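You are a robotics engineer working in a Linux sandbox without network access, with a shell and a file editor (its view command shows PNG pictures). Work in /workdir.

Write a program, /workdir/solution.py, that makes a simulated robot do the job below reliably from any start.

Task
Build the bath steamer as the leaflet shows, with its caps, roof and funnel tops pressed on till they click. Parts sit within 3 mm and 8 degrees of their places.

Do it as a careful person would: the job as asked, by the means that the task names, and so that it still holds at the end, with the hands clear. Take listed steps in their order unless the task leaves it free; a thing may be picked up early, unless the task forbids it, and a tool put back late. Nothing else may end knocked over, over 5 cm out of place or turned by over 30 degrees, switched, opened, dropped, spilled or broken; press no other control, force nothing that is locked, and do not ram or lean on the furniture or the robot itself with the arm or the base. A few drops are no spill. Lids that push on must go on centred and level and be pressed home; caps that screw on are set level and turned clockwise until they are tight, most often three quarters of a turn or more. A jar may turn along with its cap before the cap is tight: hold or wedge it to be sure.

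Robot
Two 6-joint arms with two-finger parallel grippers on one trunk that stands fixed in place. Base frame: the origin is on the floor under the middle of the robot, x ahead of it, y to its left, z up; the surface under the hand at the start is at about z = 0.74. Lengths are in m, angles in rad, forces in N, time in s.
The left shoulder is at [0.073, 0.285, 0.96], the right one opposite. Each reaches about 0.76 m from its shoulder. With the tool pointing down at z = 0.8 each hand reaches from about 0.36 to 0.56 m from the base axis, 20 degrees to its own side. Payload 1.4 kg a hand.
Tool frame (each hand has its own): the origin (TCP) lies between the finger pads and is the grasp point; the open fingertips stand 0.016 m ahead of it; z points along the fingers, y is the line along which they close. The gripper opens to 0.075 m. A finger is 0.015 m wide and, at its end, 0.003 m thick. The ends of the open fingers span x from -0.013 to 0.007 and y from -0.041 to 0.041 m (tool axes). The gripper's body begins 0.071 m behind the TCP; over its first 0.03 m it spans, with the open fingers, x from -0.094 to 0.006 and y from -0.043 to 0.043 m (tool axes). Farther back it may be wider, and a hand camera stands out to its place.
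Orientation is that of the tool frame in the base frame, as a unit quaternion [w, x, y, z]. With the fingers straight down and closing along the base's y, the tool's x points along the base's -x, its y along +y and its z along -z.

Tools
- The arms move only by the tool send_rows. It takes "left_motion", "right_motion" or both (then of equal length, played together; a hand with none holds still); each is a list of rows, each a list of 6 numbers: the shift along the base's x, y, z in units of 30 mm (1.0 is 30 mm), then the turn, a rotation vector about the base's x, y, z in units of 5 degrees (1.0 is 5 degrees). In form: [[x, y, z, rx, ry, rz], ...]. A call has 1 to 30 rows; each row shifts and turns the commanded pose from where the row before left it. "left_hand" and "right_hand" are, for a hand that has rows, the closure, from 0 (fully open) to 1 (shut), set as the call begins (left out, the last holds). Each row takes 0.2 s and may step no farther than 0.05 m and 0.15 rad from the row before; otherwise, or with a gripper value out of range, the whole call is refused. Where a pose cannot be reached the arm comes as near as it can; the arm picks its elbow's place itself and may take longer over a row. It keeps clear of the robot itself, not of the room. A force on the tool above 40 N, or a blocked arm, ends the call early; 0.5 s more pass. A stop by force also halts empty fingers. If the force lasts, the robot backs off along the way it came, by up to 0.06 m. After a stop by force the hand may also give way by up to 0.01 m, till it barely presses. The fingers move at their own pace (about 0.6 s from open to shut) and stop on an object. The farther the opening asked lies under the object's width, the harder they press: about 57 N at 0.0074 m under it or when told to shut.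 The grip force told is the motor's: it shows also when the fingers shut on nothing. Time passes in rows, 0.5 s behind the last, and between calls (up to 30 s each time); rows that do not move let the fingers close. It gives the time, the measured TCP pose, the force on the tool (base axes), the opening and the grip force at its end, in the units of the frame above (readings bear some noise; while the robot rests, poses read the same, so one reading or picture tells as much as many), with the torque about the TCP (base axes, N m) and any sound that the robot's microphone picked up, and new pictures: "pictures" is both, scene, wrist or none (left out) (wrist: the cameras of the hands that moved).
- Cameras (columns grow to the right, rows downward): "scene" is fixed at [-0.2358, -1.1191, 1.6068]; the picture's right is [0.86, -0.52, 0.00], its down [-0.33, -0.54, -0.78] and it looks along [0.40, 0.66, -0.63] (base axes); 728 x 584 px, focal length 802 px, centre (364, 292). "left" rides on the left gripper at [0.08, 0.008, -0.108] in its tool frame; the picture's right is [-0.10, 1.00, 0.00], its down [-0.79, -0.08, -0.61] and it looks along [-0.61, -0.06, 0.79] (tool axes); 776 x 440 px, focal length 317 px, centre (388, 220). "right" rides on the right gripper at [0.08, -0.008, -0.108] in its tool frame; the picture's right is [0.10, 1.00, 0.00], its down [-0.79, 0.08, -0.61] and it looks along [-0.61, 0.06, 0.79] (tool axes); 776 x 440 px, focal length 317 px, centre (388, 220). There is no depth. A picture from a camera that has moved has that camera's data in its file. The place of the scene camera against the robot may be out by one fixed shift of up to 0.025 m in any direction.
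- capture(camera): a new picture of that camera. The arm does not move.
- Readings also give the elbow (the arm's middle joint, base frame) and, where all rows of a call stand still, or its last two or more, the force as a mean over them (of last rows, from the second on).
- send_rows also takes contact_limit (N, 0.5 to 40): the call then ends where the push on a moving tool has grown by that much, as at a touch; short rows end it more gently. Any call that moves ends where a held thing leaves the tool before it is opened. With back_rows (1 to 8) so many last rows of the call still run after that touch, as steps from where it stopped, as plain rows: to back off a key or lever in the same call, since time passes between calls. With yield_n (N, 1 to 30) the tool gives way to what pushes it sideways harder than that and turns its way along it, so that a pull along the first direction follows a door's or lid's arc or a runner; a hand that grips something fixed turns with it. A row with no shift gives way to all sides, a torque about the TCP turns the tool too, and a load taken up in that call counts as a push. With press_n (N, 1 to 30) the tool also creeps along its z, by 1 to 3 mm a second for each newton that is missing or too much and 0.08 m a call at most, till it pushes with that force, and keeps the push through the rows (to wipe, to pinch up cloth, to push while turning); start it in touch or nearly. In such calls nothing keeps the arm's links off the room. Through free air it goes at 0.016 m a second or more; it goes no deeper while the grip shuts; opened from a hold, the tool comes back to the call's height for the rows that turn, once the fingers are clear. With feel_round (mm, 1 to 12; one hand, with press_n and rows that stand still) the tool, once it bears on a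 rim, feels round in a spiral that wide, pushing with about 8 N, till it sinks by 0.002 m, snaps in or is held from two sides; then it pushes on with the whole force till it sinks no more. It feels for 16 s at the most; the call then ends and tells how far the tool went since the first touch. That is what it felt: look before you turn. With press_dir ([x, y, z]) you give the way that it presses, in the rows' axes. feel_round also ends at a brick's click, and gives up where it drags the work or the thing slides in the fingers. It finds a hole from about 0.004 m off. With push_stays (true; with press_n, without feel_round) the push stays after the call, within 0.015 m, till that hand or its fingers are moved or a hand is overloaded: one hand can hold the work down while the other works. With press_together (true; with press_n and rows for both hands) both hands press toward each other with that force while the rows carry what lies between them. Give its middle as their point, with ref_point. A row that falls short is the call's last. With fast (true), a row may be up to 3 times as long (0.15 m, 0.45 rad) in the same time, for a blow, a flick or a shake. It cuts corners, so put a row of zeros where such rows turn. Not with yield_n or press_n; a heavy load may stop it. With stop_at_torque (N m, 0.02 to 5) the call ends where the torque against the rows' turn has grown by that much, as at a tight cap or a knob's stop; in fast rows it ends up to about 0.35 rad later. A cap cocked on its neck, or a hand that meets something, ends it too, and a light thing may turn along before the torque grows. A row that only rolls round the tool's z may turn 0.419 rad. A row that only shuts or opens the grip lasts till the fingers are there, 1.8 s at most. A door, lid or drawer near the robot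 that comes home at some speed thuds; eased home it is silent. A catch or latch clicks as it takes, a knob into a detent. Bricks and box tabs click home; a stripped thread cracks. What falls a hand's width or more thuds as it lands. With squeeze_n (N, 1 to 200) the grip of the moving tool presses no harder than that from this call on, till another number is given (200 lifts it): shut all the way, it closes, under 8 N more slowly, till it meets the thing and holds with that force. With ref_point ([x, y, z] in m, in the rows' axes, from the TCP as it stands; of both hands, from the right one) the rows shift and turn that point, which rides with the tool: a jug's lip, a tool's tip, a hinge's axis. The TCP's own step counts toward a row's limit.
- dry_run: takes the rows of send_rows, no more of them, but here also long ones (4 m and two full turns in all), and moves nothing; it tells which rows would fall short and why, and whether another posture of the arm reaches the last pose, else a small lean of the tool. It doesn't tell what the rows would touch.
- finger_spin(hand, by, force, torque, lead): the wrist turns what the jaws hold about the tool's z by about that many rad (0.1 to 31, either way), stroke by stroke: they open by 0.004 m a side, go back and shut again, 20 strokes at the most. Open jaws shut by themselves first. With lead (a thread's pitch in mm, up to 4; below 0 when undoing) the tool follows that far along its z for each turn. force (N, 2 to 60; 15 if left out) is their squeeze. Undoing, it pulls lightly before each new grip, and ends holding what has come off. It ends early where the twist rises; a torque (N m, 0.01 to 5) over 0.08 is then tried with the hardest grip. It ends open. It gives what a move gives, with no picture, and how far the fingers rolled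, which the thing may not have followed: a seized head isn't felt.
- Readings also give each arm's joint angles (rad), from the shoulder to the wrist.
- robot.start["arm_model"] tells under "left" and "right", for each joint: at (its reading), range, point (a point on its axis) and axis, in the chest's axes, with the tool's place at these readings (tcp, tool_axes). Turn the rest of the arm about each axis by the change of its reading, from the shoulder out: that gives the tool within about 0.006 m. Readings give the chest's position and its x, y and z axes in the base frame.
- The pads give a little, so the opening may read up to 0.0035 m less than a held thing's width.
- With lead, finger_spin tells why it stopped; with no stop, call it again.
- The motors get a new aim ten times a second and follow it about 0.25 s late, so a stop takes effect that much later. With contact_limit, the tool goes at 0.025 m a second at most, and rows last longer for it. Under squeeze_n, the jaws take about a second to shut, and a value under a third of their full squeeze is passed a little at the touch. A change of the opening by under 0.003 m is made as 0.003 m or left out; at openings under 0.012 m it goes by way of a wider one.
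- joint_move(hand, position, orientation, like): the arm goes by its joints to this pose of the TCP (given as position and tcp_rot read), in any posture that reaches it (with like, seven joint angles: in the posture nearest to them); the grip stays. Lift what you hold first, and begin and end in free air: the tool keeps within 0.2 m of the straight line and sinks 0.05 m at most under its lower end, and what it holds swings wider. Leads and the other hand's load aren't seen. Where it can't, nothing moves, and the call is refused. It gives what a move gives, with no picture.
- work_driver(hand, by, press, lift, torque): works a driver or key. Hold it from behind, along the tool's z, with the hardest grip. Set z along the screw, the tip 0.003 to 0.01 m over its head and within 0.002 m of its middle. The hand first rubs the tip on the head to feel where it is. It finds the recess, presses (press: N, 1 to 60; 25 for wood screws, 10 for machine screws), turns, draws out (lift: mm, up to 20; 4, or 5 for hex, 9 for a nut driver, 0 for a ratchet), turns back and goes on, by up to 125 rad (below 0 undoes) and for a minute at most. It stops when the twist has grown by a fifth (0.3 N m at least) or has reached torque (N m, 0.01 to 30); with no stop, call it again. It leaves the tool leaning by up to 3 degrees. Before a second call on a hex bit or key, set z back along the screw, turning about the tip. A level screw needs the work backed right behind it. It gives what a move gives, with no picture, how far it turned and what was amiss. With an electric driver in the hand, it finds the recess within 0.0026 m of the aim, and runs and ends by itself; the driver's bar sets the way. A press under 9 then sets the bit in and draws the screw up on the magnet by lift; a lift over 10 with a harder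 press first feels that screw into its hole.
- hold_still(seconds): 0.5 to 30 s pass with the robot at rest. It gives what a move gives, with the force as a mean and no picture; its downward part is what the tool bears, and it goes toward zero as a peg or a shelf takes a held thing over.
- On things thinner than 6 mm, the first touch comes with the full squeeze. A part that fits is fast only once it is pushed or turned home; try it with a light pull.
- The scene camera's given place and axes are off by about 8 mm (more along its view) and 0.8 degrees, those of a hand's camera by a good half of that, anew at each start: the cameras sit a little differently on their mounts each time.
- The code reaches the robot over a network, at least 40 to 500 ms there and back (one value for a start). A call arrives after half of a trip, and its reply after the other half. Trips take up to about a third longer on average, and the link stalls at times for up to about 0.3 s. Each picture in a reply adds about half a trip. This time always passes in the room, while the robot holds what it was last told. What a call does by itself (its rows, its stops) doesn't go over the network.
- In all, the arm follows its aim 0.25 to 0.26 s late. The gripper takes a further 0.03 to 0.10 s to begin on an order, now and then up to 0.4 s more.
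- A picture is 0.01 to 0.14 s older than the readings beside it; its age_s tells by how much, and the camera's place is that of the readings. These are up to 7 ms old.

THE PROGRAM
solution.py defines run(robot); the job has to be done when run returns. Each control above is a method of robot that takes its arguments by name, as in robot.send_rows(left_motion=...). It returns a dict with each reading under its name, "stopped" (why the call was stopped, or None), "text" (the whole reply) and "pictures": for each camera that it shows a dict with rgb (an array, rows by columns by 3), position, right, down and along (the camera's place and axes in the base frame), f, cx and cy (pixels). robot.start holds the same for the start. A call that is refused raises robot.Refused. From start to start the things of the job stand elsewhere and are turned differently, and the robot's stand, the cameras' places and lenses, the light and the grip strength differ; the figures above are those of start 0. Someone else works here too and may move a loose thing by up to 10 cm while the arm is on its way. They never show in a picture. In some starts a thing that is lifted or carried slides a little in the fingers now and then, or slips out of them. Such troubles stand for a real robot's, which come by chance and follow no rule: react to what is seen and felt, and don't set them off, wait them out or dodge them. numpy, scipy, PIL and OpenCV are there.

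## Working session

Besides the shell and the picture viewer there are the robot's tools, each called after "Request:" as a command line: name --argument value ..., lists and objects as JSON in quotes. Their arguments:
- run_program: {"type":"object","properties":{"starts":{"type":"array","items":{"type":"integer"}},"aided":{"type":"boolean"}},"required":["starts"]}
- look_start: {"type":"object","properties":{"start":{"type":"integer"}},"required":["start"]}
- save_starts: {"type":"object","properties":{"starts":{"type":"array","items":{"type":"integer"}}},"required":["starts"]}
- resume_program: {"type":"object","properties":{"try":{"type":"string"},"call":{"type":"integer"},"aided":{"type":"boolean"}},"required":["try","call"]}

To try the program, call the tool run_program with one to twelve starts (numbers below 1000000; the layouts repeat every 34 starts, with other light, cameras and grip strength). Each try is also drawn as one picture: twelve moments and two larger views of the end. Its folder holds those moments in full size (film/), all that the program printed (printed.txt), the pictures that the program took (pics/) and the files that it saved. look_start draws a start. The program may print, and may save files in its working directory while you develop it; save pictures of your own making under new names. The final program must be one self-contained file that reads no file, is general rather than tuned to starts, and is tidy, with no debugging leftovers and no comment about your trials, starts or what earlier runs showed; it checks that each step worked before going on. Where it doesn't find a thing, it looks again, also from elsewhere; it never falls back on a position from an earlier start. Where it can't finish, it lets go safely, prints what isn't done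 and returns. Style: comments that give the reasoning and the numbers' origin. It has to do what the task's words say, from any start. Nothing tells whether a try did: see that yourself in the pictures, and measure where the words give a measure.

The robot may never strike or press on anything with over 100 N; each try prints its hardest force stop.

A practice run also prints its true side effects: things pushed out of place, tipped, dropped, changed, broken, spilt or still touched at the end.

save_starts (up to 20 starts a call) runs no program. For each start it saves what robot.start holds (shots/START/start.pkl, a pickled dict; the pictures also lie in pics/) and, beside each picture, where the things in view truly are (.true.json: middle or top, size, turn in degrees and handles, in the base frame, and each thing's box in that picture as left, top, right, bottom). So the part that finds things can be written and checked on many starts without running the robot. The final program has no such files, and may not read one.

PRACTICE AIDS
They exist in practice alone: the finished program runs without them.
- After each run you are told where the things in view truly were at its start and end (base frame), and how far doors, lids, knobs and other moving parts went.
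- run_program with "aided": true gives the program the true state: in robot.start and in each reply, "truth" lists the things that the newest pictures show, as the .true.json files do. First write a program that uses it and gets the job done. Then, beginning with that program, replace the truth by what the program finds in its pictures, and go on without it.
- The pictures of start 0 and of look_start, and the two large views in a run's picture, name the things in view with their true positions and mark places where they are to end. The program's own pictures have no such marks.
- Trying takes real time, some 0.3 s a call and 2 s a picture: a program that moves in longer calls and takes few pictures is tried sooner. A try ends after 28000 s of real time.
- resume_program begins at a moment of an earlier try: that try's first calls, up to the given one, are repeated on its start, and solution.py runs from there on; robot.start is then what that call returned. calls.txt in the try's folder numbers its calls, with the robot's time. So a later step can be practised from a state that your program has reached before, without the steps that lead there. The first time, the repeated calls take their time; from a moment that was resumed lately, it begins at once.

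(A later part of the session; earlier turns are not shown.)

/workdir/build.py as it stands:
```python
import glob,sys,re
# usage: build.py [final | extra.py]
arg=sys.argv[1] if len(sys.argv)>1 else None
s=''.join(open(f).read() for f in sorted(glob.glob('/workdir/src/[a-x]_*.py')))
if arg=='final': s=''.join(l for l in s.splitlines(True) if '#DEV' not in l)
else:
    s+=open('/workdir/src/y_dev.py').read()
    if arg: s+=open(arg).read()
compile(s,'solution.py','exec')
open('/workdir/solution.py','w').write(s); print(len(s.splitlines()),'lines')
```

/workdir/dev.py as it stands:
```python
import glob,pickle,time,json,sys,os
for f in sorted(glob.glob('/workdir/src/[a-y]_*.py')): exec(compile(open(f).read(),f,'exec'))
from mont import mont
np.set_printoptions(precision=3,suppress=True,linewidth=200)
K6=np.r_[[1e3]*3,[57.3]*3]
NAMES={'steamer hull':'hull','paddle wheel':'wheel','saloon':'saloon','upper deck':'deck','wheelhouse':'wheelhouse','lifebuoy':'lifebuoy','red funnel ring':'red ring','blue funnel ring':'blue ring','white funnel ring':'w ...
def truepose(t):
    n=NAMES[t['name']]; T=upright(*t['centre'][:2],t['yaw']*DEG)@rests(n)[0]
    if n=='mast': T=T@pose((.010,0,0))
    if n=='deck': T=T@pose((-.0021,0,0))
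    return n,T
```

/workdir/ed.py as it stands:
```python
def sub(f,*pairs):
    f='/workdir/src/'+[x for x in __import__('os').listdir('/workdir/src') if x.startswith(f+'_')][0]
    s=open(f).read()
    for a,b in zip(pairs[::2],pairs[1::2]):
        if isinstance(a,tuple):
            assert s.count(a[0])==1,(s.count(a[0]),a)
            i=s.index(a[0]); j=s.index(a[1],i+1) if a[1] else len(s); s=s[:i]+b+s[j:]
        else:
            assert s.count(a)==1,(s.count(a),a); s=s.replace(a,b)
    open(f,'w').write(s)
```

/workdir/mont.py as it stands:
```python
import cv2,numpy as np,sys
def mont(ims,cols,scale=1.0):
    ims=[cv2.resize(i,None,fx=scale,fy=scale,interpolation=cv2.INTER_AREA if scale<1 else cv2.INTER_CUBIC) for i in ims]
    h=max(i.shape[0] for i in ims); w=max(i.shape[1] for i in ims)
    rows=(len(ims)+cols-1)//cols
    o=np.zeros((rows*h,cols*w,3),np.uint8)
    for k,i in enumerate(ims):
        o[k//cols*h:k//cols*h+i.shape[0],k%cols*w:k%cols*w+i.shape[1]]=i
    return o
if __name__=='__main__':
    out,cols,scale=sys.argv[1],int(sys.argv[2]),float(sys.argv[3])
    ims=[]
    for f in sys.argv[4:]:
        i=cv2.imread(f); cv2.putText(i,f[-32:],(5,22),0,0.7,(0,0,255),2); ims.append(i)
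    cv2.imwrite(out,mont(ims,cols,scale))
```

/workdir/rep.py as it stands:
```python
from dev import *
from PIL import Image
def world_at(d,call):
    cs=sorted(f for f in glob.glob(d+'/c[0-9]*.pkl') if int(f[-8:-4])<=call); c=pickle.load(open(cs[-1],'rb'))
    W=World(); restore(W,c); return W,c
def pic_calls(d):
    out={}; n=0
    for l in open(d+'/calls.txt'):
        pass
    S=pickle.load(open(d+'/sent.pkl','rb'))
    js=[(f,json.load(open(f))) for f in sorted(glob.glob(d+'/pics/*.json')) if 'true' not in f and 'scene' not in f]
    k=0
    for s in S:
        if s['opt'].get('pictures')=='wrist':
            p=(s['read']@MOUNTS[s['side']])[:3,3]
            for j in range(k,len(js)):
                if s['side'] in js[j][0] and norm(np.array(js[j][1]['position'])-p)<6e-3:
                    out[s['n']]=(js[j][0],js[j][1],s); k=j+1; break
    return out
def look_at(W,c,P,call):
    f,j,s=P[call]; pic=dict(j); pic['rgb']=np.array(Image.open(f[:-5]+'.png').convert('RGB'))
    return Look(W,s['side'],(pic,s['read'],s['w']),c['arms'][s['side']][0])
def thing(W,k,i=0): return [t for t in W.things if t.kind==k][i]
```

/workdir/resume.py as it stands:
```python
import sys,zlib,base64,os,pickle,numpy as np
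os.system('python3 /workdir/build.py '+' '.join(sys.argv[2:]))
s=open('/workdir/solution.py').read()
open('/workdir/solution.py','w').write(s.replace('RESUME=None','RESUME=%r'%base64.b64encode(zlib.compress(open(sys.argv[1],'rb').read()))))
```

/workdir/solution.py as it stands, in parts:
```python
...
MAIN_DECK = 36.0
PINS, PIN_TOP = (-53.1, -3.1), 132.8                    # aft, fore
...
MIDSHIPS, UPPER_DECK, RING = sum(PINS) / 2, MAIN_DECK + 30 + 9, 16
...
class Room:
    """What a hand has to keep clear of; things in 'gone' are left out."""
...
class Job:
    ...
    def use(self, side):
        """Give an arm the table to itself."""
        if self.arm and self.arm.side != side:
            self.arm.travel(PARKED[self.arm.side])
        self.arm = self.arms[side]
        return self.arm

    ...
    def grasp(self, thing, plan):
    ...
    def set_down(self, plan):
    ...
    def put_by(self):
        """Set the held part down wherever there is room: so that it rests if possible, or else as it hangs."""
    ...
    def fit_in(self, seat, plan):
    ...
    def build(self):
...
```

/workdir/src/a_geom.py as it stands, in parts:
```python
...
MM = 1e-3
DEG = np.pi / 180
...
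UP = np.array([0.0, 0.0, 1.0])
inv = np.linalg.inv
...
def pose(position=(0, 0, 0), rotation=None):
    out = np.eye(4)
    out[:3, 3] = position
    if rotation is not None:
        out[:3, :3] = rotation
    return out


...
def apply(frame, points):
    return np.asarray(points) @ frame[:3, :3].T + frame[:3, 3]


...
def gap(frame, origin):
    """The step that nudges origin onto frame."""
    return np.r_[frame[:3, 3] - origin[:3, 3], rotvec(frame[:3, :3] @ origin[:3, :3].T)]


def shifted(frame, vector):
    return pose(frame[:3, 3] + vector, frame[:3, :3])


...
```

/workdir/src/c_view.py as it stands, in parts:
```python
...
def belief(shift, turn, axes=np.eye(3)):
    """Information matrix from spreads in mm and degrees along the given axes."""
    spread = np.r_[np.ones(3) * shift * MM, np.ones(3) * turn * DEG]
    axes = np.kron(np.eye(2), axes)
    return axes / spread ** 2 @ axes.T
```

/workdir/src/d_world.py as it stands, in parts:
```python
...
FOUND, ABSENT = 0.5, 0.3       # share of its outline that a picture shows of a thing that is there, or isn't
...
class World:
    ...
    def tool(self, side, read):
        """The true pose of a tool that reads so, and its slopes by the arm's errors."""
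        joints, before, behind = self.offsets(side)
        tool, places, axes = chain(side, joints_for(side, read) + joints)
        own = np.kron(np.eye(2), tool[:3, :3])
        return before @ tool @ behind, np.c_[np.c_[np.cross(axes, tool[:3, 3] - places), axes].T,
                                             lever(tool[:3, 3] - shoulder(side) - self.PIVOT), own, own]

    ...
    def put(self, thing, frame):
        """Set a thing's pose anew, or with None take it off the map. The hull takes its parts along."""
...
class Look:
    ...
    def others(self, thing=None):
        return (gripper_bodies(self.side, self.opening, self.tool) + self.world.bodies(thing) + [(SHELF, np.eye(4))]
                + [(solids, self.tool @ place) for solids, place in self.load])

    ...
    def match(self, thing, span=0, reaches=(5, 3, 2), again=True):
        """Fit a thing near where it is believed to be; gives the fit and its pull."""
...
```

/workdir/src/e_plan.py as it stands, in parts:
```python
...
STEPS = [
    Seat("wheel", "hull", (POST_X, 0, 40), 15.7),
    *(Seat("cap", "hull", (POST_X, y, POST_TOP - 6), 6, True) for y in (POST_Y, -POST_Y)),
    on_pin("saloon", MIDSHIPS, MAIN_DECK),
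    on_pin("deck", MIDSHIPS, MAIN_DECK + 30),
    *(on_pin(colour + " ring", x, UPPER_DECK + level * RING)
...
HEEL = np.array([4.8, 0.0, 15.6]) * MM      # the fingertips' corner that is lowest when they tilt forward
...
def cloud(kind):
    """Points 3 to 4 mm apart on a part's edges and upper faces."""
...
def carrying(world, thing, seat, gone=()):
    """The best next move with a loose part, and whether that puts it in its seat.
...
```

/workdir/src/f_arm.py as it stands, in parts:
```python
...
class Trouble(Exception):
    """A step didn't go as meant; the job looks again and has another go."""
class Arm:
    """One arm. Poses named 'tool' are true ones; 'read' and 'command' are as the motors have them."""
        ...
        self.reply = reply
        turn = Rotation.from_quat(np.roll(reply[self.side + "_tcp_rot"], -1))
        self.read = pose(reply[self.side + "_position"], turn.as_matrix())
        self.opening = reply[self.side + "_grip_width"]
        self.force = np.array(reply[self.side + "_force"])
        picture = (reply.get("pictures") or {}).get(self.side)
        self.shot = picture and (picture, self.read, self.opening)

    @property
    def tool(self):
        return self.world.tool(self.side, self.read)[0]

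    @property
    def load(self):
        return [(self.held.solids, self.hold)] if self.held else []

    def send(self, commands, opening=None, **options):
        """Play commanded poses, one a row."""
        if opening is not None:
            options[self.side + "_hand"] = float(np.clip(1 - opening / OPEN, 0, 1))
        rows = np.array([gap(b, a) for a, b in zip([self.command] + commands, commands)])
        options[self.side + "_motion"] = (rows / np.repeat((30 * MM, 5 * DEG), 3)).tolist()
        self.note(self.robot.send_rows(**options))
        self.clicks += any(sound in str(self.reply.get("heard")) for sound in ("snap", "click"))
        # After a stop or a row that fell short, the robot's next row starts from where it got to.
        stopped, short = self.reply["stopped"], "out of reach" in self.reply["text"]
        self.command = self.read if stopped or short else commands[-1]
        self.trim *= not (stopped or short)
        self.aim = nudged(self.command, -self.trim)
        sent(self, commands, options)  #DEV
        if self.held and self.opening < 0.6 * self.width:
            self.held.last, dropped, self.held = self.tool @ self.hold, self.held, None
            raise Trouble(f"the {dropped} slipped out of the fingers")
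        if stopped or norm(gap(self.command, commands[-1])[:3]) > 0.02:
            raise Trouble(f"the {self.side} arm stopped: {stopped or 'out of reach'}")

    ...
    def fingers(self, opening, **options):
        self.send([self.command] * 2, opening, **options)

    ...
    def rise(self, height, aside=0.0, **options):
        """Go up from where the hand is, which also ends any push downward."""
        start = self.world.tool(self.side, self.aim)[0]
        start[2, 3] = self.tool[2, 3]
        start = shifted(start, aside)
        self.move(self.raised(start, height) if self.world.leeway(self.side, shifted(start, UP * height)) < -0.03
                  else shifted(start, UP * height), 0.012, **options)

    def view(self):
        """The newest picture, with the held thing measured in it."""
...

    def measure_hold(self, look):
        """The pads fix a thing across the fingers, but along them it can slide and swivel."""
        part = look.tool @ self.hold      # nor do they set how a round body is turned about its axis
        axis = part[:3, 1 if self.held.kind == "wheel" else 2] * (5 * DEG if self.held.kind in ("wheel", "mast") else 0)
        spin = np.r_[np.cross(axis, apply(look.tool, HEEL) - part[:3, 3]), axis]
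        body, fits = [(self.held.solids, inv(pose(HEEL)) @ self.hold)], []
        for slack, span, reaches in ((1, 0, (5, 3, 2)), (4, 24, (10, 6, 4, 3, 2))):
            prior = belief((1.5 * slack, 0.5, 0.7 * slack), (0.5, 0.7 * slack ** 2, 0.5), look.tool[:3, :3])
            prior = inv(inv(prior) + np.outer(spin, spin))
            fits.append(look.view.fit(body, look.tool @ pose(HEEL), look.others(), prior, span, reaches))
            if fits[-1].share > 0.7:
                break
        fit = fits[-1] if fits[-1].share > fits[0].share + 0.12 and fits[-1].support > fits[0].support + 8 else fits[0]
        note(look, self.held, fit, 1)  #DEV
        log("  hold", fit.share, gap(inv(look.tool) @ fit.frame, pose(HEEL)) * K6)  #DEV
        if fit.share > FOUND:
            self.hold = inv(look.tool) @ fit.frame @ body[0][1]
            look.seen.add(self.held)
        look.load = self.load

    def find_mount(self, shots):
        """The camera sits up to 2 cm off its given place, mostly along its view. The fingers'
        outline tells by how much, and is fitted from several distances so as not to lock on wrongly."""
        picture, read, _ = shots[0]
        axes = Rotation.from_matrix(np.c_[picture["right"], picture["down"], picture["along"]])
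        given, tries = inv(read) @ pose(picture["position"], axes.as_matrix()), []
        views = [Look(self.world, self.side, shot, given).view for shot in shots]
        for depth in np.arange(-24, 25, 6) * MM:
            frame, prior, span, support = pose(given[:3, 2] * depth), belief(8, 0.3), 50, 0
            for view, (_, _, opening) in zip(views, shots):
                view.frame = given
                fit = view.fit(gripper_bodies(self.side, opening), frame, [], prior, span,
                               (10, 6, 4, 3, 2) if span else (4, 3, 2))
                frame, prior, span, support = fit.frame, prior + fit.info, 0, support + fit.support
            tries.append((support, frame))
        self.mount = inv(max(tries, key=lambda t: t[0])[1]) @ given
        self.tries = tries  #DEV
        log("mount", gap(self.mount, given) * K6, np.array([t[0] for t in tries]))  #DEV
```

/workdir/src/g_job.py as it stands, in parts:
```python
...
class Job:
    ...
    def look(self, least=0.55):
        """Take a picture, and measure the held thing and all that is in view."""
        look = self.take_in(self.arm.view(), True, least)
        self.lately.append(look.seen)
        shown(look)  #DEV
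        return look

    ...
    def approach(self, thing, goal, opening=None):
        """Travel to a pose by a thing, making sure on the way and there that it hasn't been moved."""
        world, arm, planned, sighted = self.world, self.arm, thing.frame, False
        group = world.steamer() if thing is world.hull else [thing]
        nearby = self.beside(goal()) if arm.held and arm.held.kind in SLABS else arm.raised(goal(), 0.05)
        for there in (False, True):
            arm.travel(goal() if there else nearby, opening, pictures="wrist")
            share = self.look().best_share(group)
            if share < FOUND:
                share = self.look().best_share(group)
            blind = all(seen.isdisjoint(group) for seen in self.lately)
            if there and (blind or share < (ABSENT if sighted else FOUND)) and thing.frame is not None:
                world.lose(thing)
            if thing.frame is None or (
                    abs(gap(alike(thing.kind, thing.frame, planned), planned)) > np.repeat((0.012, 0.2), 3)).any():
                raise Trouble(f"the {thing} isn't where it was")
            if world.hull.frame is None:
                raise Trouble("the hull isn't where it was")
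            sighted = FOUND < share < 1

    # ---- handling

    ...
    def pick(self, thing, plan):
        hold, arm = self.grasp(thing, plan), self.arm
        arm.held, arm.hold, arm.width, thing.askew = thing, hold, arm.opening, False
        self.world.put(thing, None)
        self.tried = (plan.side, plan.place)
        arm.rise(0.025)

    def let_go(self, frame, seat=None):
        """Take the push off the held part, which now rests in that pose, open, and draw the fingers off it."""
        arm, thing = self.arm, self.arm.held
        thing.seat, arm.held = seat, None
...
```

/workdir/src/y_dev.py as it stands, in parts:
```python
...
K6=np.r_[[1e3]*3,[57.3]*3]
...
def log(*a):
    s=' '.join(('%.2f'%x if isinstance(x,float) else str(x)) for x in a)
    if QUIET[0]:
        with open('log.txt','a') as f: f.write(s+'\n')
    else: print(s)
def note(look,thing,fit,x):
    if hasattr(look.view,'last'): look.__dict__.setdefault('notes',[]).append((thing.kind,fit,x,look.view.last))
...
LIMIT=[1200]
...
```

```bash
cd /workdir && cat src/c_view.py
```

```text
# ---------------------------------------------------------------- pictures

# Colours as log(R/G), log(B/G) and log brightness, each less the table's, which
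# takes out exposure and cast. Per colour, measured on the parts: the mean, the
# direction (degrees) in which light and shade spread its tint, and the spread
# along that direction, across it and in brightness.
PAINTS = np.array([
    (0.00, 0.00, -0.05, -70, 0.035, 0.014, 0.25),      # TABLE
    (0.64, -0.08, -0.52, -5, 0.130, 0.060, 0.30),      # RED
    (-0.17, 0.33, -0.40, -52, 0.090, 0.035, 0.28),     # BLUE
    (0.16, -0.60, -0.15, -83, 0.130, 0.035, 0.25),     # YELLOW
    (-0.29, -0.31, -0.32, 42, 0.080, 0.040, 0.25),     # GREEN
    (0.07, 0.02, 0.12, -70, 0.045, 0.018, 0.20),       # WHITE
    (0.08, -0.03, -0.85, -70, 0.045, 0.025, 0.17),     # BLACK
    (0.42, -0.36, -0.22, -62, 0.100, 0.035, 0.25),     # ORANGE
    (0.17, -0.14, 0.03, -55, 0.040, 0.018, 0.20),      # TAN
    (0.09, -0.02, -0.60, -70, 0.045, 0.020, 0.20)])    # GREY
GAMMA = 2.2
# The table as a grid of 1 cm cells.
CELL, CORNER, GRID = 0.01, np.array([-0.2, -1.0]), (130, 180)
CELLS = box(*(CORNER[i] + CELL * np.arange(GRID[i]) for i in (0, 1)), [TABLE_Z])


def cell_of(points):
    return tuple(((points[..., :2] - CORNER) / CELL).round().astype(int).clip(0, np.subtract(GRID, 1)).T)


def tints(rgb):
    red, green, blue = np.moveaxis(np.log(rgb + 10), -1, 0)
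    return np.stack([red - green, blue - green, (red + green + blue) / 3], -1)


class View:
    """One picture with the pose of its camera (x right, y down, z along).
    tables gathers the table's tint in all of that camera's pictures."""

    def __init__(self, picture, frame, tables):
        self.frame, self.f = frame, picture["f"]
        self.centre = np.array([picture["cx"], picture["cy"]]) - 0.5
        # A lens blurs in linear light, so only there does an edge stay in its place.
        self.light = cv2.GaussianBlur((picture["rgb"].astype(np.float32) / 255) ** GAMMA, (0, 0), 0.8)
        self.rgb = 255 * self.light ** (1 / GAMMA)
        self.size = np.array(self.rgb.shape[1::-1])
        # A camera's cast is steady to about 0.01; a tint far off that is something else's, such as a glaring deck's.
        tables.append(self.table_tint())
        usual = np.median(tables, 0)
        self.table = tables[-1] if norm((tables[-1] - usual)[:2]) < 0.045 else usual
        self.colours = self.odds(self.rgb)
        self.tabletop = np.ones(GRID, np.uint8)

    def rays(self, pixels):
        flat = (np.reshape(pixels, (-1, 2)) - self.centre) / self.f
        return np.c_[flat, np.ones(len(flat))] @ self.frame[:3, :3].T

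    def local(self, points):
        return (points - self.frame[:3, 3]) @ self.frame[:3, :3]

    def project(self, points):
        local = self.local(points)
        return local[..., :2] / np.maximum(local[..., 2:], 5 * MM) * self.f + self.centre

    def ground(self, pixels, z=TABLE_Z):
        rays, eye = self.rays(pixels), self.frame[:3, 3]
        return eye + rays * ((z - eye[2]) / np.minimum(rays[:, 2], -1e-3))[:, None]

    def shows(self, pixels, margin=0):
        return ((pixels >= margin) & (pixels <= self.size - 1 - margin)).all(-1)

    def table_tint(self):
        """The commonest tint on the table's plane, greener ones counting for more."""
        pixels = box(range(0, self.size[0], 4), range(0, self.size[1], 4), [0])[:, :2].astype(int)
        spots = self.ground(pixels)
        tint = tints(self.rgb[pixels[:, 1], pixels[:, 0]])
        pink = tint[:, 0] + 0.35 * tint[:, 1]
        weight = np.exp(-pink / 0.035) * (pink > -0.17) * np.exp(2 * tint[:, 2])
        weight *= 0.01 + ((abs(spots[:, 0] - 0.5) < 0.3) & (abs(spots[:, 1] + 0.15) < 0.6))
        counts, reds, blues = np.histogram2d(*tint[:, :2].T, 80, [(-0.4, 0.4), (-0.5, 0.3)], weights=weight)
        i, j = np.unravel_index(cv2.GaussianBlur(counts, (0, 0), 1.5).argmax(), counts.shape)
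        return np.median(tint[np.hypot(tint[:, 0] - reds[i] - 0.005, tint[:, 1] - blues[j] - 0.005) < 0.04], 0)

    def odds(self, rgb):
        """For each RGB value the probability of each colour."""
        tint = (tints(rgb) - self.table)[..., None, :] - PAINTS[:, :3].astype(np.float32)
        cos, sin = np.cos(PAINTS[:, 3] * DEG), np.sin(PAINTS[:, 3] * DEG)
        far = (((tint[..., 0] * cos + tint[..., 1] * sin) / PAINTS[:, 4]) ** 2
               + ((tint[..., 1] * cos - tint[..., 0] * sin) / PAINTS[:, 5]) ** 2
               + (tint[..., 2] / PAINTS[:, 6]) ** 2)
        like = (1 + far / 6) ** -4 / PAINTS[:, 4:].prod(1) ** 0.5
        like /= like.sum(-1, keepdims=True)
        like[..., BLACK] = like[..., GREY] = like[..., BLACK] + like[..., GREY]    # too alike to tell
        return like.astype(np.float32)

    def outline(self, bodies, others, spacing=3.0):
        """Points on the edges of the bodies that this camera should see."""
        eye = self.frame[:3, 3]
        found, number = [], itertools.count()
        for solids, frame in bodies:
            start = apply(inv(frame), eye)
            for solid, index in zip(solids, number):
                facing = solid.sides[..., :3] @ start + solid.sides[..., 3] > 0
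                ends = apply(frame, solid.edges[(facing[:, 0] != facing[:, 1]) | (facing.all(1) & solid.sharp)])
                ends = ends[(self.local(ends)[..., 2] > 0.015).all(1) & self.shows(self.project(ends)).any(1)]
                if solid.vague or not len(ends):
                    continue
                seen = self.project(ends)
                way = seen[:, 1] - seen[:, 0]
                length = norm(way, axis=1) + 1e-9
                run = np.cumsum(length)
                marks = np.arange(spacing / 2, run[-1], max(spacing, run[-1] / 400))
                on = np.searchsorted(run, marks)
                share = ((run[on] - marks) / length[on])[:, None]
                across = way[on, ::-1] * (1, -1) / length[on, None]
                inside = self.project(apply(frame, solid.corners.mean(0)))
                across *= np.sign(((seen[on, 0] - inside) * across).sum(1) + 1e-9)[:, None]
                found.append(np.c_[ends[on, 0] * share + ends[on, 1] * (1 - share), across, np.full(len(on), index)])
        found = np.concatenate(found) if found else np.zeros((0, 6))
        found = found[self.shows(self.project(found[:, :3]), 4)]
        points, across, index = found[:, :3], found[:, 3:5], found[:, 5]
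        probes = self.project(points) + across * np.array([-2.0, -0.7, 0.7, 2.5])[:, None, None]
        depth, which, colour, normal = (a.reshape(4, len(points), *a.shape[1:]) for a in
                                        cast(list(bodies) + list(others), eye, self.rays(probes)))
        # Beyond the table there are walls and the leaflet, all of them pale.
        colour[(colour == TABLE) & (self.tabletop[cell_of(self.ground(probes[3]))] == 0)] = WHITE
        bare = (which[1] == index) & ((depth[2] > self.local(points)[:, 2] - 2 * MM) | (which[2] == index))
        # Where one colour meets itself, only shading shows the edge: tops are
        # brighter than walls, and walls brighter than holes.
        light = normal[..., 2] + normal.any(-1)
        same = colour[1] == colour[2]
        dark = np.isin(colour[1:3], (BLACK, GREY)).all(0)
        keep = (bare & ~dark & (colour[0] == colour[1]) & (colour[2] == colour[3])
                & (~same | ((abs(light[1] - light[2]) > 0.6) & (which[2] >= 0))))
        return points[keep], across[keep], colour[1, keep], colour[2, keep], np.sign(light[2] - light[1])[keep]

    def trace(self, outline, reach):
        """Where the picture shows each outline point's edge, and how surely (0 to 1)."""
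        points, across, inner, outer, brighter = outline
        steps = np.arange(-reach - 3, reach + 3.1, 0.5)
        start = self.project(points)
        line = (start[:, None] + steps[:, None] * across[:, None]).astype(np.float32)
        aside = (across[:, None, ::-1] * (1, -1)).astype(np.float32)
        light = sum(cv2.remap(self.light, line + k * aside, None, cv2.INTER_CUBIC,
                              borderMode=cv2.BORDER_REPLICATE) for k in (-1, 0, 1)).clip(0.003) / 3
        rgb = 255 * light ** (1 / GAMMA)
        rows = np.arange(len(points))
        odds = self.odds(rgb)
        odds[..., ORANGE] += odds[..., WHITE]      # the lifebuoy has white bands
        odds[..., WHITE] += 0.7 * odds[..., GREY]  # and white looks grey in deep shade
        own, other = odds[rows, :, inner], odds[rows, :, outer]
        same = (inner == outer)[:, None]
        change = (light[:, 2:] - light[:, :-2])[:, 4:-4]
        grey = change.mean(2)
        # Brightness counts little beside tint, as shadows change it too.
        contrast = np.where(same, (0.5 * grey * brighter[:, None]).clip(0),
                            np.hypot(norm(change - grey[..., None], axis=2), 0.5 * grey))
        before, peak, after = contrast[:, :-2], contrast[:, 1:-1], contrast[:, 2:]
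        within = (own[:, :-12] + own[:, 2:-10]) / 2
        beyond = (other[:, 12:] + other[:, 10:-2]) / 2
        fits = np.where(same, 0.6 * beyond * within.clip(0.4), within * (0.75 * beyond + 0.25 * (1 - own[:, 12:])))
        # Glare and shade can change a colour past knowing, but the step across
        # the edge still goes the right way.
        tint = tints(rgb) * (1, 1, 0.35)
        step, due = tint[:, 11:-1] - tint[:, 1:-11], (PAINTS[outer] - PAINTS[inner])[:, None, :3] * (1, 1, 0.35)
        agrees = (step * due).sum(2) / (norm(step, axis=2) * norm(due, axis=2) + 1e-3)
        fits = np.maximum(fits, 0.5 * agrees.clip(0) ** 2)
        levels = peak * (rgb.mean(2) / light.mean(2))[:, 6:-6] / GAMMA
        sure = np.sqrt(fits.clip(0)) * levels ** 2 / (levels ** 2 + 4) * ((peak >= before) & (peak > after))
        best = (sure * levels ** 0.25 * np.exp(-0.5 * (steps[6:-6] / reach) ** 2)).argmax(1)
        before, peak, after = before[rows, best], peak[rows, best], after[rows, best]
        offset = steps[6 + best] + 0.25 * ((after - before) / (2 * peak - before - after + 1e-9)).clip(-1, 1)
        return start + across * offset[:, None], sure[rows, best] * (sure[rows, best] > 0.15)

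    def support(self, bodies, others):
        """The number of outline points that the picture bears out, less what chance gives."""
        outline = self.outline(bodies, others)
        if not len(outline[0]):
            return 0.0
        seen, sure = self.trace(outline, 2)
        return (sure * (norm(seen - self.project(outline[0]), axis=1) < 1.3) - 0.25).sum()

    def pennant(self, frame, others):
        """The turn about its pole that lays a mast's pennant on the picture's red;
        0 unless that explains 25 pixels more than now, and twice as many."""
        yaws, cell = np.arange(0, 360, 4) * DEG, 2.0
        cloth = box(np.arange(-32, -5, cell), [0], np.arange(74, 93, cell)) * MM
        cloth = cloth[(cloth @ SHAPES["mast"][2].planes[:, :3].T + SHAPES["mast"][2].planes[:, 3]).max(1) < 0]
        frames = frame @ np.array([upright(0, 0, yaw, 0) for yaw in yaws])
        points, eye = np.array([apply(turned, cloth) for turned in frames]), self.frame[:3, 3]
        depth, _, behind, _ = cast(others + [(SHAPES["mast"][:2], frame)], eye, (points - eye).reshape(-1, 3))
        pixels, away = self.project(points), self.local(points)[..., 2].clip(0.02)
        telling = ((depth > 1) & (behind != RED)).reshape(len(yaws), -1) & self.shows(pixels)
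        area = abs(((points - eye) * frames[:, None, :3, 1]).sum(2)) * (cell * MM * self.f) ** 2 / away ** 3
        red = cv2.remap(self.colours[..., RED], pixels.astype(np.float32), None, cv2.INTER_LINEAR)
        score = ((red - 0.35) * area * telling).sum(1) * (telling.mean(1) > 0.6)
        return yaws[score.argmax()] * (score.max() > max(2 * score[0], score[0] + 25, 12))

    def slide(self, outline, span):
        """The shift in pixels that best lays an outline on the picture's colours."""
        points, across, inner, outer, _ = (a[outline[2] != outline[3]][::1 + len(a) // 300] for a in outline)
        steps = np.arange(-span, span + 1, 2)
        shifts = box(steps, steps, [0])[:, :2]
        score = -0.05 * (norm(shifts, axis=1) / span) ** 2
        odds = []
        for side, colour in ((-2.5, inner), (3, outer), (3, inner)):
            at = (self.project(points) + side * across + shifts[:, None]).round().astype(int).clip(0, self.size - 1)
            odds.append(self.colours[at[..., 1], at[..., 0], colour])
        score += (odds[0] * (odds[1] + 0.5 * (1 - odds[2]))).sum(1) / max(len(points), 1)
        return shifts[score.argmax()]

    def fit(self, bodies, frame, others, prior, span=0, reaches=(6, 3, 2)):
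        """Move the bodies, given in a frame, until their edges lie on the picture's.

        prior is the information matrix of that frame as given; span is how many
        pixels off it may be. Gives the new frame, the share of the outline that
        was found, the information that the picture itself holds, and the number
        of edge points that it bears out, less what chance gives.
        """
        now = frame
        for reach in ([None] if span else []) + list(reaches):
            outline = self.outline([(solids, now @ place) for solids, place in bodies], others)
            points, across = outline[:2]
            if len(points) < 8:
                return Fit(frame, 0.0, np.zeros((6, 6)), 0)
            if reach is None:
                seen, sure = self.project(points) + self.slide(outline, span), np.full(len(points), 2 / len(points))
            else:
                seen, sure = self.trace(outline, reach)
            own = apply(inv(now), points)
            for slack in (np.inf,) * 3 if reach is None else np.geomspace(reach, max(0.5, reach / 6), 5):
                points = apply(now, own)
                miss = ((seen - self.project(points)) * across).sum(1)
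                local = self.local(points)
                pull = np.c_[across, -(across * local[:, :2]).sum(1) / local[:, 2]] * self.f / local[:, 2:]
                pull = pull @ self.frame[:3, :3].T
                slopes = np.c_[pull, np.cross(points - now[:3, 3], pull)]
                # Each point counts as good to 1 px only, since neighbours err alike.
                weight = sure / (1 + (miss / slack) ** 2)
                info = slopes.T * weight @ slopes
                now = nudged(now, np.linalg.solve(info + prior, slopes.T * weight @ miss - prior @ gap(now, frame)))
        hits = sure / (1 + (miss / 1.3) ** 4)
        plain = outline[2] != outline[3]
        self.last = (self.project(points), seen, sure, miss, across, outline)  #DEV
        return Fit(now, hits[plain].sum() / max(plain.sum(), 8), info, (hits - 0.3).sum())


Fit = collections.namedtuple("Fit", "frame share info support")


def belief(shift, turn, axes=np.eye(3)):
    """Information matrix from spreads in mm and degrees along the given axes."""
    spread = np.r_[np.ones(3) * shift * MM, np.ones(3) * turn * DEG]
    axes = np.kron(np.eye(2), axes)
    return axes / spread ** 2 @ axes.T
```

```bash
cd /workdir && cat > /tmp/e5.py <<'E'
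from ed import sub
sub('f', '''    def send(self, commands''','''    @property
    def sagged(self):
        """Whether the held thing has slid down to where it is thinner, as a figure to its
        hat or the mast to its pole. In a steady grip the opening shrinks by under 0.5 mm."""
        return bool(self.held) and self.opening < self.width - 0.6 * MM

    def send(self, commands''',
'''        if self.held and self.opening < 0.6 * self.width:''','''        if self.held and self.opening < (3 * MM if self.held.kind == "mast" else 0.6 * self.width):''',
('''    def measure_hold(self, look):''','''    def find_mount'''),'''    def fit_hold(self, look, drop):
        """Fit the held thing from that much lower down; gives the fit and the hold. The pads
        fix a thing across the fingers, but along them it can slide and swivel."""
        part, tips = shifted(look.tool @ self.hold, -UP * drop), look.tool @ pose(HEEL)
        # Nor do they set how a round body is turned about its axis.
        axis = part[:3, 1 if self.held.kind == "wheel" else 2] * (5 * DEG if self.held.kind in ("wheel", "mast") else 0)
        spin = np.r_[np.cross(axis, tips[:3, 3] - part[:3, 3]), axis]
        body, fits = [(self.held.solids, inv(tips) @ part)], []
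        for slack, span, reaches in ((1, 0, (5, 3, 2)), (4, 24, (10, 6, 4, 3, 2))):
            prior = belief((1.5 * slack, 0.5, 0.7 * slack), (0.5, 0.7 * slack ** 2, 0.5), look.tool[:3, :3])
            prior = inv(inv(prior) + np.outer(spin, spin))
            fits.append(look.view.fit(body, tips, look.others(), prior, span, reaches))
            if fits[-1].share > 0.7:
                break
        fit = fits[-1] if fits[-1].share > fits[0].share + 0.12 and fits[-1].support > fits[0].support + 8 else fits[0]
        return fit, inv(look.tool) @ fit.frame @ body[0][1]

    def measure_hold(self, look):
        drops = np.arange(0, 64 if self.sagged else 1, 4) * MM
        fit, hold = max((self.fit_hold(look, drop) for drop in drops), key=lambda found: found[0].support)
        note(look, self.held, fit, 1)  #DEV
        log("  hold", fit.share, gap(hold @ inv(self.hold) @ pose(HEEL), pose(HEEL)) * K6, "SAGGED" * self.sagged)  #DEV
        if fit.share > FOUND:
            self.hold, self.width = hold, min(self.width, self.opening)
            look.seen.add(self.held)
        look.load = self.load

''')
sub('g', '''        arm.rise(0.025)

''','''        arm.rise(0.025)
        if arm.sagged:
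            self.look()

''','''                raise Trouble("the hull isn't where it was")
            sighted =''','''                raise Trouble("the hull isn't where it was")
            if arm.sagged:
                raise Trouble(f"the {arm.held} has slid in the fingers")
            sighted =''')
E
PYTHONPATH=/workdir python3 /tmp/e5.py && python3 build.py && cat > t53.py <<'E'
from rep import *
d='runs/037_start220'; P=pic_calls(d)
W,c=world_at(d,503); a=Arm.__new__(Arm); a.side='right'; a.world=W
m,cmd,trim,hold,width,h=c['arms']['right']; print(h and W.things[h],width)
for n in (499,500,503,504):
    a.held,a.hold,a.width,a.opening=W.things[h],hold,width,P[n][2]['w']
    L=look_at(W,c,P,n); t=time.time(); a.measure_hold(L); print(n,'%.1fs'%(time.time()-t),'tip in part',apply(inv(a.hold),HEEL)*1e3,'tilt',np.degrees(np.arccos((L.tool@a.hold)[2,2])).round(1))
E
python3 t53.py; cat x_drop.py
```

```text
2212 lines
captain 0.0185
  hold 0.74 [14.605  0.104 16.554 -0.259 -2.641  0.138] SAGGED
499 1.5s tip in part [ 1.775  0.006 38.024] tilt 2.3
  hold 0.70 [12.59   0.1   20.988  0.127 -1.599 -0.086] SAGGED
500 1.4s tip in part [-2.698 -0.165 40.754] tilt 1.8
  hold 0.69 [15.208 -0.07  18.035  0.094  3.823 -0.112] SAGGED
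503 1.6s tip in part [-1.128  0.011 39.859] tilt 3.7
  hold 0.72 [15.728 -0.015 16.732 -0.036  3.5    0.042] SAGGED
504 1.4s tip in part [ 0.211  0.037 39.136] tilt 3.2

LIMIT[0]=1500
_fit=Job.fit_in; DONE=set()
def fit_in(job,seat,plan):
    arm=job.arm; t=arm.held
    rng=np.random.default_rng(int(abs(job.world.hull.frame[0,3])*1e6))
    if t not in DONE and (t.kind in ('mast','sailor','captain','wheelhouse','lifebuoy') or rng.random()<.4):
        DONE.add(t)
        way=arm.route(arm.raised(shifted(plan.place,UP*(seat.entry+12)*MM),.05),arm.opening)
        k=int(rng.uniform(.15,.8)*len(way))+1
        arm.trim[:]=0; arm.play([job.world.reading(arm.side,w) for w in way[:k]],.045)
        arm.send([arm.command],arm.width+.012)
        t.last,arm.held=arm.tool@arm.hold,None
        log('DROP',t,t.last[:3,3]*1e3)
        raise Trouble('dropped')
    DONE.add(t)
    return _fit(job,seat,plan)
Job.fit_in=fit_in
```

```bash
cd /workdir && grep -c sagged src/f_arm.py src/g_job.py && cat > x_sag.py <<'E'

LIMIT[0]=1500
_rise=Arm.rise; DONE=set()
def rise(arm,height,aside=0.0,**o):
    t=arm.held
    if t and height==0.025 and t not in DONE and t.kind in ('mast','sailor','captain'):
        DONE.add(t); log('SAG',t)
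        arm.fingers(arm.width+.006); _rise(arm,height); arm.fingers(0); return
    return _rise(arm,height,aside,**o)
Arm.rise=rise
E
grep -h "^mast " runs/037_start220/log.txt runs/037_start214/log.txt; n=$(grep -h "^mast " runs/037_start220/log.txt | head -1 | awk '{print $6}'); python3 resume.py runs/037_start220/c0$n.pkl x_sag.py
```

```text
src/f_arm.py:3
src/g_job.py:2
mast right 1.02 True call 409 [8, 8]
mast right 2.80 False call 558 [22, 22]
mast left 0.65 True call 582 [15, 15]
2222 lines
```

Request:
resume_program --try "037_start220" --call 409

```text
start 220: the program ran to its end; ended at 1139 s after 134 calls; force stops 0; side effects: none; picture: runs/038_start220/film.png
truly, at the start (base frame, m): steamer hull middle [0.378, -0.199, 0.806], turned -92.0 degrees; paddle wheel middle [0.63, 0.162, 0.766], turned 13.0 degrees; saloon middle [0.485, 0.192, 0.755], turned -84.0 degrees; upper deck middle [0.314, 0.19, 0.753], turned -23.0 degrees; wheelhouse middle [0.225, -0.039, 0.757], turned -68.0 degrees; lifebuoy middle [0.38, 0.072, 0.745], turned -120.0 degrees; red funnel ring middle [0.22, -0.434, 0.748], turned -74.0 degrees; blue funnel ring middle [0.312, -0.538, 0.748], turned -91.0 degrees; white funnel ring middle [0.475, -0.345, 0.748], turned 127.0 degrees; white funnel ring middle [0.566, -0.397, 0.748], turned -96.0 degrees; blue funnel ring middle [0.208, -0.358, 0.748], turned -74.0 degrees; red funnel ring middle [0.525, -0.257, 0.748], turned 152.0 degrees; toy captain middle [0.277, -0.313, 0.763], turned -88.0 degrees; toy sailor middle [0.363, -0.512, 0.763], turned -60.0 degrees; mast middle [0.435, -0.569, 0.788], turned 28.0 degrees; bearing cap middle [0.318, 0.029, 0.746], turned -37.0 degrees
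truly, at the end (base frame, m): steamer hull middle [0.377, -0.198, 0.806], turned -92.0 degrees; saloon middle [0.379, -0.17, 0.791], turned -92.0 degrees; upper deck middle [0.379, -0.173, 0.819], turned -92.0 degrees; wheelhouse middle [0.377, -0.237, 0.832], turned 178.0 degrees; lifebuoy middle [0.381, -0.106, 0.82], turned 25.0 degrees; white funnel ring middle [0.379, -0.144, 0.839], turned -91.0 degrees; white funnel ring middle [0.378, -0.195, 0.839], turned 16.0 degrees; blue funnel ring middle [0.379, -0.144, 0.855], turned 162.0 degrees; toy captain middle [0.351, -0.289, 0.799], turned -37.0 degrees; toy sailor middle [0.397, -0.29, 0.799], turned 75.0 degrees; mast middle [0.373, -0.32, 0.824], turned -92.0 degrees; bearing cap middle [0.421, -0.048, 0.792], turned -168.0 degrees; bearing cap middle [0.345, -0.046, 0.792], turned -169.0 degrees; wheelhouse roof middle [0.377, -0.237, 0.851], turned -68.0 degrees; funnel top middle [0.379, -0.145, 0.872], turned -174.0 degrees
Setback: the right hand has come down on something.
```

```bash
cd /workdir && grep -v "^  h \|deck votes" runs/038_start220/log.txt | cut -c1-110 | head -70
```

```text
mast right 1.02 True call 409 [8, 8]
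TURNED 356.00
  at [-0.3  0.2 -0.2 -0.1  0.2 -0.2] [-1.6  1.   0.7]
  width 5.50 6.40 [-1.7  1.3  0.6]
SAG mast
  hold 0.21 [ 0.1 -0.7  0.1 -0.7  0.2  1.6] 
  look 421 mast:0.21
  hold 0.21 [-1.  -0.6  0.1 -0.9  0.   1. ] 
  look 422 mast:0.21
TROUBLE 424 the right hand has come down on something
  hold 0.38 [ 7.3 -0.4  8.  -0.2 -8.6  2.6] 
  look 425 mast:0.38
  hold 0.25 [-0.4 -0.7  0.1 -0.6  0.3  1.7] 
  look 426 mast:0.25
  sits [ 5.4 -2.4  0.  -0.1 -0.  -1.1] 0
mast right 1.17 True call 431 [0, 0]
  at [-0.1 -0.7 -0.2  0.2  0.1  0.2] [0.7 0.3 1.1]
  width 5.50 6.40 [-2.7  1.7  0. ]
  hold 0.64 [ 0.8 -0.1 -0.5  0.1  0.1  0.1] 
  hold 0.57 [ 0.2 -0.  -0.1  0.  -0.1 -0.1] 
  hold 0.61 [ 0.2  0.  -0.2 -0.1 -0.   0. ] 
  sits [-0.   0.3 -0.1 -0.1  0.1 -0.6] 0
inspect mast [ 0.1  0.6 -0.1  0.   0.   0.3] 0
lifebuoy right 2.56 True call 457 [8, 8]
  at [ 0.1 -0.4  0.2  0.1  0.3  0. ] [-1.  -1.   0.2]
  width 30.50 31.40 [1.6 1.6 2.9]
  hold 0.80 [ 1.7 -0.1 -0.8 -0.1 -0.8  0. ] 
  hold 0.79 [ 0.2 -0.  -0.3 -0.1 -0.3  0. ] 
  hold 0.58 [-0.  0.  0. -0.  0. -0.] 
  sits [ 0.   0.8  0.6  0.  -0.   0.1] 0
inspect lifebuoy [-0.3  0.8  1.1  0.3 -2.   0. ] 0
sailor right 0.91 True call 484 [-8, -8]
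  at [-0.4 -0.1 -0.4  0.2  0.3  0. ] [-0.9  0.8  1.3]
  width 18.50 19.40 [-0.2 -1.2  1.3]
SAG sailor
  hold 0.70 [-0.8 -0.  19.1 -0.1 -1.2 -0. ] SAGGED
  hold 0.71 [-0.7 -0.1  0.5 -0.1  0.4 -0. ] 
  hold 0.66 [-0.3 -0.   0.7 -0.1 -0.3 -0. ] 
  hold 0.77 [-0.3  0.1  0.4 -0.1  0.4 -0. ] 
  sits [ 0.2  0.4  0.3 -0.1  0.   0.5] 0
inspect sailor [ 0.3  0.1  0.  -0.4  0.1  0. ] 0
inspect mast [-0.1  0.7  0.1 -0.   0.  -0.1] 0
captain right 3.19 True call 514 [34, 34]
  at [ 0.4  0.3 -0.3  0.1  0.2 -0.4] [-0.3 -0.9  1.5]
  width 18.50 19.40 [1.1 0.4 1.2]
SAG captain
  hold 0.71 [14.4 -0.5 19.1  0.6 -0.4 -0.4] SAGGED
  hold 0.79 [ 0.   0.  -0.2  0.2 -0.2 -0.1] 
TURNED 4.00
  hold 0.64 [-0.2  0.1  0.5 -0.  -0.4 -0. ] 
  look 527 funnel top:0.54
  hold 0.69 [-0.  -0.   0.1  0.1  0.1 -0.1] 
shifted funnel top [-4.9 -1.4 -0.1 -0.   0.1  1.7]
  sits [ 0.3  0.8  0.3 -0.1  0.  -1.1] 0
inspect sailor [ 0.   0.3 -0.1 -0.2  0.5 -0. ] 0
inspect captain [ 0.6  0.3  0.  -0.   0.1 -0. ] 0
inspect mast [ 0.1  0.7 -0.1  0.1 -0.   0.5] 0
real 466.23 cpu 62.82 calls 543
```

```bash
cd /workdir && cat > /tmp/e6.py <<'E'
from ed import sub
sub('f', '''        drops = np.arange(0, 64 if self.sagged else 1, 4) * MM
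        fit, hold = max((self.fit_hold(look, drop) for drop in drops), key=lambda found: found[0].support)
''','''        """A thing that isn't where it was in the fingers is looked for lower down, as far as its top allows."""
        fit, hold = self.fit_hold(look, 0)
        if self.sagged or fit.share < FOUND:
            most = apply(look.tool @ self.hold, cloud(self.held.kind))[:, 2].max() - apply(look.tool, HEEL)[2]
            lower = [self.fit_hold(look, drop) for drop in np.arange(4 * MM, most - 2 * MM, 4 * MM)]
            fit, hold = max([(fit, hold)] + [found for found in lower if found[0].share > fit.share + 0.12],
                            key=lambda found: found[0].support)
''')
E
PYTHONPATH=/workdir python3 /tmp/e6.py && python3 build.py && cat > t54.py <<'E'
from rep import *
import dev,re; dev.QUIET[0]=True
for d in sys.argv[1:]:
    L=open(d+'/log.txt').read().split('\n'); P=None; cur=None; low=None; out=[]
    for l in L:
        m=re.match(r'([a-z ]+) (left|right) [\d.]+ (True|False) call (\d+)',l)
        if m: cur=(m[1],m[2],int(m[4])); plan=None
        if l.startswith('TROUBLE'): cur=None
        if l.startswith('  hold'): low=float(l.split()[1])
        m=re.match(r'  look (\d+)',l)
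        if m and cur and low is not None and low<.5 and '%s:%.2f'%(cur[0],low) in l:
            n=int(m[1]); P=P or pic_calls(d); W,c=world_at(d,cur[2])
            if n not in P: continue
            seat=[s for s in STEPS if not any(t.seat is s for t in W.things)][0]
            if plan is None: plan,dr,i=min(((*carrying(W,t,seat),i) for i,t in enumerate(W.things) if t.kind==seat.kind and not t.seat and t.frame is not None),key=lambda o:o[0].cost)
            a=Arm.__new__(Arm); a.side=cur[1]; a.world=W; a.held=W.things[i]; W.put(a.held,None); a.hold=h0=inv(plan.grip.frame); a.width=a.opening=P[n][2]['w']
            K=look_at(W,c,P,n); f0=a.fit_hold(K,0)[0]; a.measure_hold(K)
            out.append('%s@%d %.2f>%.2f dz%.0f'%(cur[0],n,f0.share,K.notes[-1][1].share,((K.tool@a.hold)[2,3]-(K.tool@h0)[2,3])*1e3))
    if out: print(d[5:],'; '.join(out),flush=True)
E
timeout 560 python3 t54.py runs/038_start220 runs/037_* runs/034_* | cut -c1-420
```

```text
2217 lines
038_start220 mast@421 0.21>0.57 dz-21; mast@422 0.21>0.50 dz0
037_start203 white ring@303 0.24>0.24 dz0; white ring@304 0.26>0.26 dz0; white ring@314 0.72>0.72 dz-0; wheelhouse@452 0.47>0.47 dz0; captain@607 0.44>0.44 dz0
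037_start214 white ring@314 0.02>0.02 dz0; white ring@325 0.41>0.41 dz0; wheelhouse@464 0.44>0.44 dz0
037_start215 captain@517 0.47>0.47 dz0; captain@526 0.37>0.37 dz0
037_start218 saloon@113 0.48>0.48 dz0
037_start220 mast@420 0.49>0.49 dz0; mast@429 0.49>0.49 dz0; captain@499 0.18>0.77 dz-21; captain@500 0.20>0.72 dz-23
037_start92 captain@515 0.50>0.50 dz-0; captain@524 0.45>0.45 dz0
034_start202 captain@518 0.44>0.44 dz0; captain@527 0.44>0.44 dz0; captain@536 0.47>0.47 dz0; captain@545 0.41>0.41 dz0
034_start204 mast@436 0.42>0.42 dz0; mast@445 0.48>0.48 dz0; captain@513 0.42>0.42 dz0; captain@522 0.42>0.42 dz0
034_start207 white ring@229 0.52>0.52 dz4; captain@509 0.47>0.47 dz0; captain@518 0.40>0.40 dz0
034_start96 saloon@125 0.49>0.49 dz0; mast@447 0.46>0.46 dz0; captain@531 0.50>0.50 dz0; captain@540 0.44>0.44 dz0Traceback (most recent call last):
  File "/workdir/t54.py", line 18, in <module>
    out.append('%s@%d %.2f>%.2f dz%.0f'%(cur[0],n,f0.share,K.notes[-1][1].share,((K.tool@a.hold)[2,3]-(K.tool@h0)[2,3])*1e3))
                                                           ^^^^^^^
AttributeError: 'Look' object has no attribute 'notes'
```

```bash
cd /workdir && cp -r src src_bak8 && python3 build.py final && awk 'length>120{print FILENAME": "FNR": "length}' solution.py; grep -n "log(\|note(\|K6\|CALLS\|pickle\|open(\|print(" solution.py | cut -c1-140; python3 - <<'E'
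import ast,re,collections
s=open('/workdir/solution.py').read(); t=ast.parse(s)
words=collections.Counter(re.findall(r'[A-Za-z_]\w*',re.sub(r'#.*|"""[\s\S]*?"""','',s)))
names=set()
for n in ast.walk(t):
    if isinstance(n,(ast.FunctionDef,ast.ClassDef)): names.add(n.name)
    if isinstance(n,ast.Name) and isinstance(n.ctx,ast.Store): names.add(n.id)
    if isinstance(n,ast.Attribute) and isinstance(n.ctx,ast.Store): names.add(n.attr)
    if isinstance(n,ast.arg): names.add(n.arg)
print('once:',[n for n in names if words[n]<2])
for f in ast.walk(t):
    if isinstance(f,ast.FunctionDef):
        st={n.id for n in ast.walk(f) if isinstance(n,ast.Name) and isinstance(n.ctx,ast.Store)}|{a.arg for a in f.args.args}
        ld={n.id for n in ast.walk(f) if isinstance(n,ast.Name) and isinstance(n.ctx,ast.Load)}
        u=st-ld-{'_','self'}
        if u: print(f.name,u)
E
grep -n -i "start [0-9]\|trial\|earlier run\|run showed\|practice\|debug\|TODO" solution.py
```

```text
2116 lines
317:# Colours as log(R/G), log(B/G) and log brightness, each less the table's, which
343:    red, green, blue = np.moveaxis(np.log(rgb + 10), -1, 0)
1483:        self.note(robot.start)
1486:    def note(self, reply):
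1515:        self.note(self.robot.send_rows(**options))
2077:        print(f"Setback: {trouble}.")
2116:        print("Not done:", ", ".join(seat.kind for seat in job.left_to_do()))
once: ['__repr__']
```

```bash
cd /workdir && cat > /tmp/e7.py <<'E'
from ed import sub
sub('g', '''        if arm.sagged:
            self.look()
''','''        if arm.sagged:       # the way over the table has to allow for how it hangs now
            arm.view()
''',
'''    def put_by(self):
        """Set the held part down wherever there is room: so that it rests if possible, or else as it hangs."""
        arm, room = self.arm, Room(self.world)''','''    def put_by(self, side):
        """Set an arm's part down wherever there is room: so that it rests if possible, or else as it hangs."""
        arm, room = self.use(side), Room(self.world)''',
'''                self.use(arm.side)
                return self.put_by()''','''                return self.put_by(arm.side)''',
'''                if self.arm.held:
                    self.put_by()
''','''                for arm in self.arms.values():
                    if arm.held:
                        self.put_by(arm.side)
''',
'''    def build(self):
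''','''    def build(self):
        """Fill the seats in order. One takes 1 to 4 moves, so 16 leave room for several setbacks."""
''',
'''    def grasp(self, thing, plan):
''','''    def grasp(self, thing, plan):
        """Shut the fingers on a thing; gives its pose in the tool's frame. The
        opening may be off by the pads' give of 3.5 mm and by 2 mm for a slant."""
''',
'''    def fit_in(self, seat, plan):
''','''    def fit_in(self, seat, plan):
        """Bring the held part home and let it go. After a jam it is lifted off and measured again."""
''',
'''    def set_down(self, plan):
''','''    def set_down(self, plan):
        """Lower the held part till the table is felt, and only then let it go."""
''',
'''        # A push fit takes 10 to 20 N. The arm bends under that, the more so the more the hand
        # is tilted, and is steered to keep the part in its place and level.''','''        # A push fit takes 24 N at most, so the push ends at 30 N. The arm bends under that, the more
        # so the more the hand is tilted, and is steered to keep the part in its place and level.''')
sub('f', '''        """Follow a list of readings in rows of at most pace (m) and 0.13 rad."""''',
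'''        """Follow a list of readings in rows of at most pace (m) and 0.13 rad.
        The robot allows 0.05 m and 0.15 rad a row, and 30 rows a call."""''')
sub('e', '''MIDSHIPS, UPPER_DECK, RING = sum(PINS) / 2, MAIN_DECK + 30 + 9, 16
''','''MIDSHIPS, UPPER_DECK, RING = sum(PINS) / 2, MAIN_DECK + 30 + 9, 16      # saloon, deck and ring stack 30, 9 and 16 mm
''',
'''STEPS = [
''','''# In the leaflet's order, with the rings' colours aft and fore as it shows them. Places follow from the shapes.
STEPS = [
''',
'''TILTS = np.array(''','''# Tilts of the hand away from the robot: the farther out it reaches, the more the wrist's range demands.
TILTS = np.array(''',
'''Plan = collections.namedtuple(''','''# Costs weigh a move's risk: about 1 for an easy one, 1 more for 30 degrees of tilt or for
# passing something at 4 mm, and 1.5 for setting the part down on the way.
Plan = collections.namedtuple(''')
E
PYTHONPATH=/workdir python3 /tmp/e7.py && python3 build.py final && awk 'length>120{print FILENAME": "FNR": "length}' solution.py; grep -n "put_by" solution.py; cp solution.py final_v1.py; md5sum solution.py
```

```text
2126 lines
1935:    def put_by(self, side):
2062:                return self.put_by(arm.side)
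2114:                        self.put_by(arm.side)
3bddc45d1ab684ecf3347f6e1deefbd3  solution.py
```

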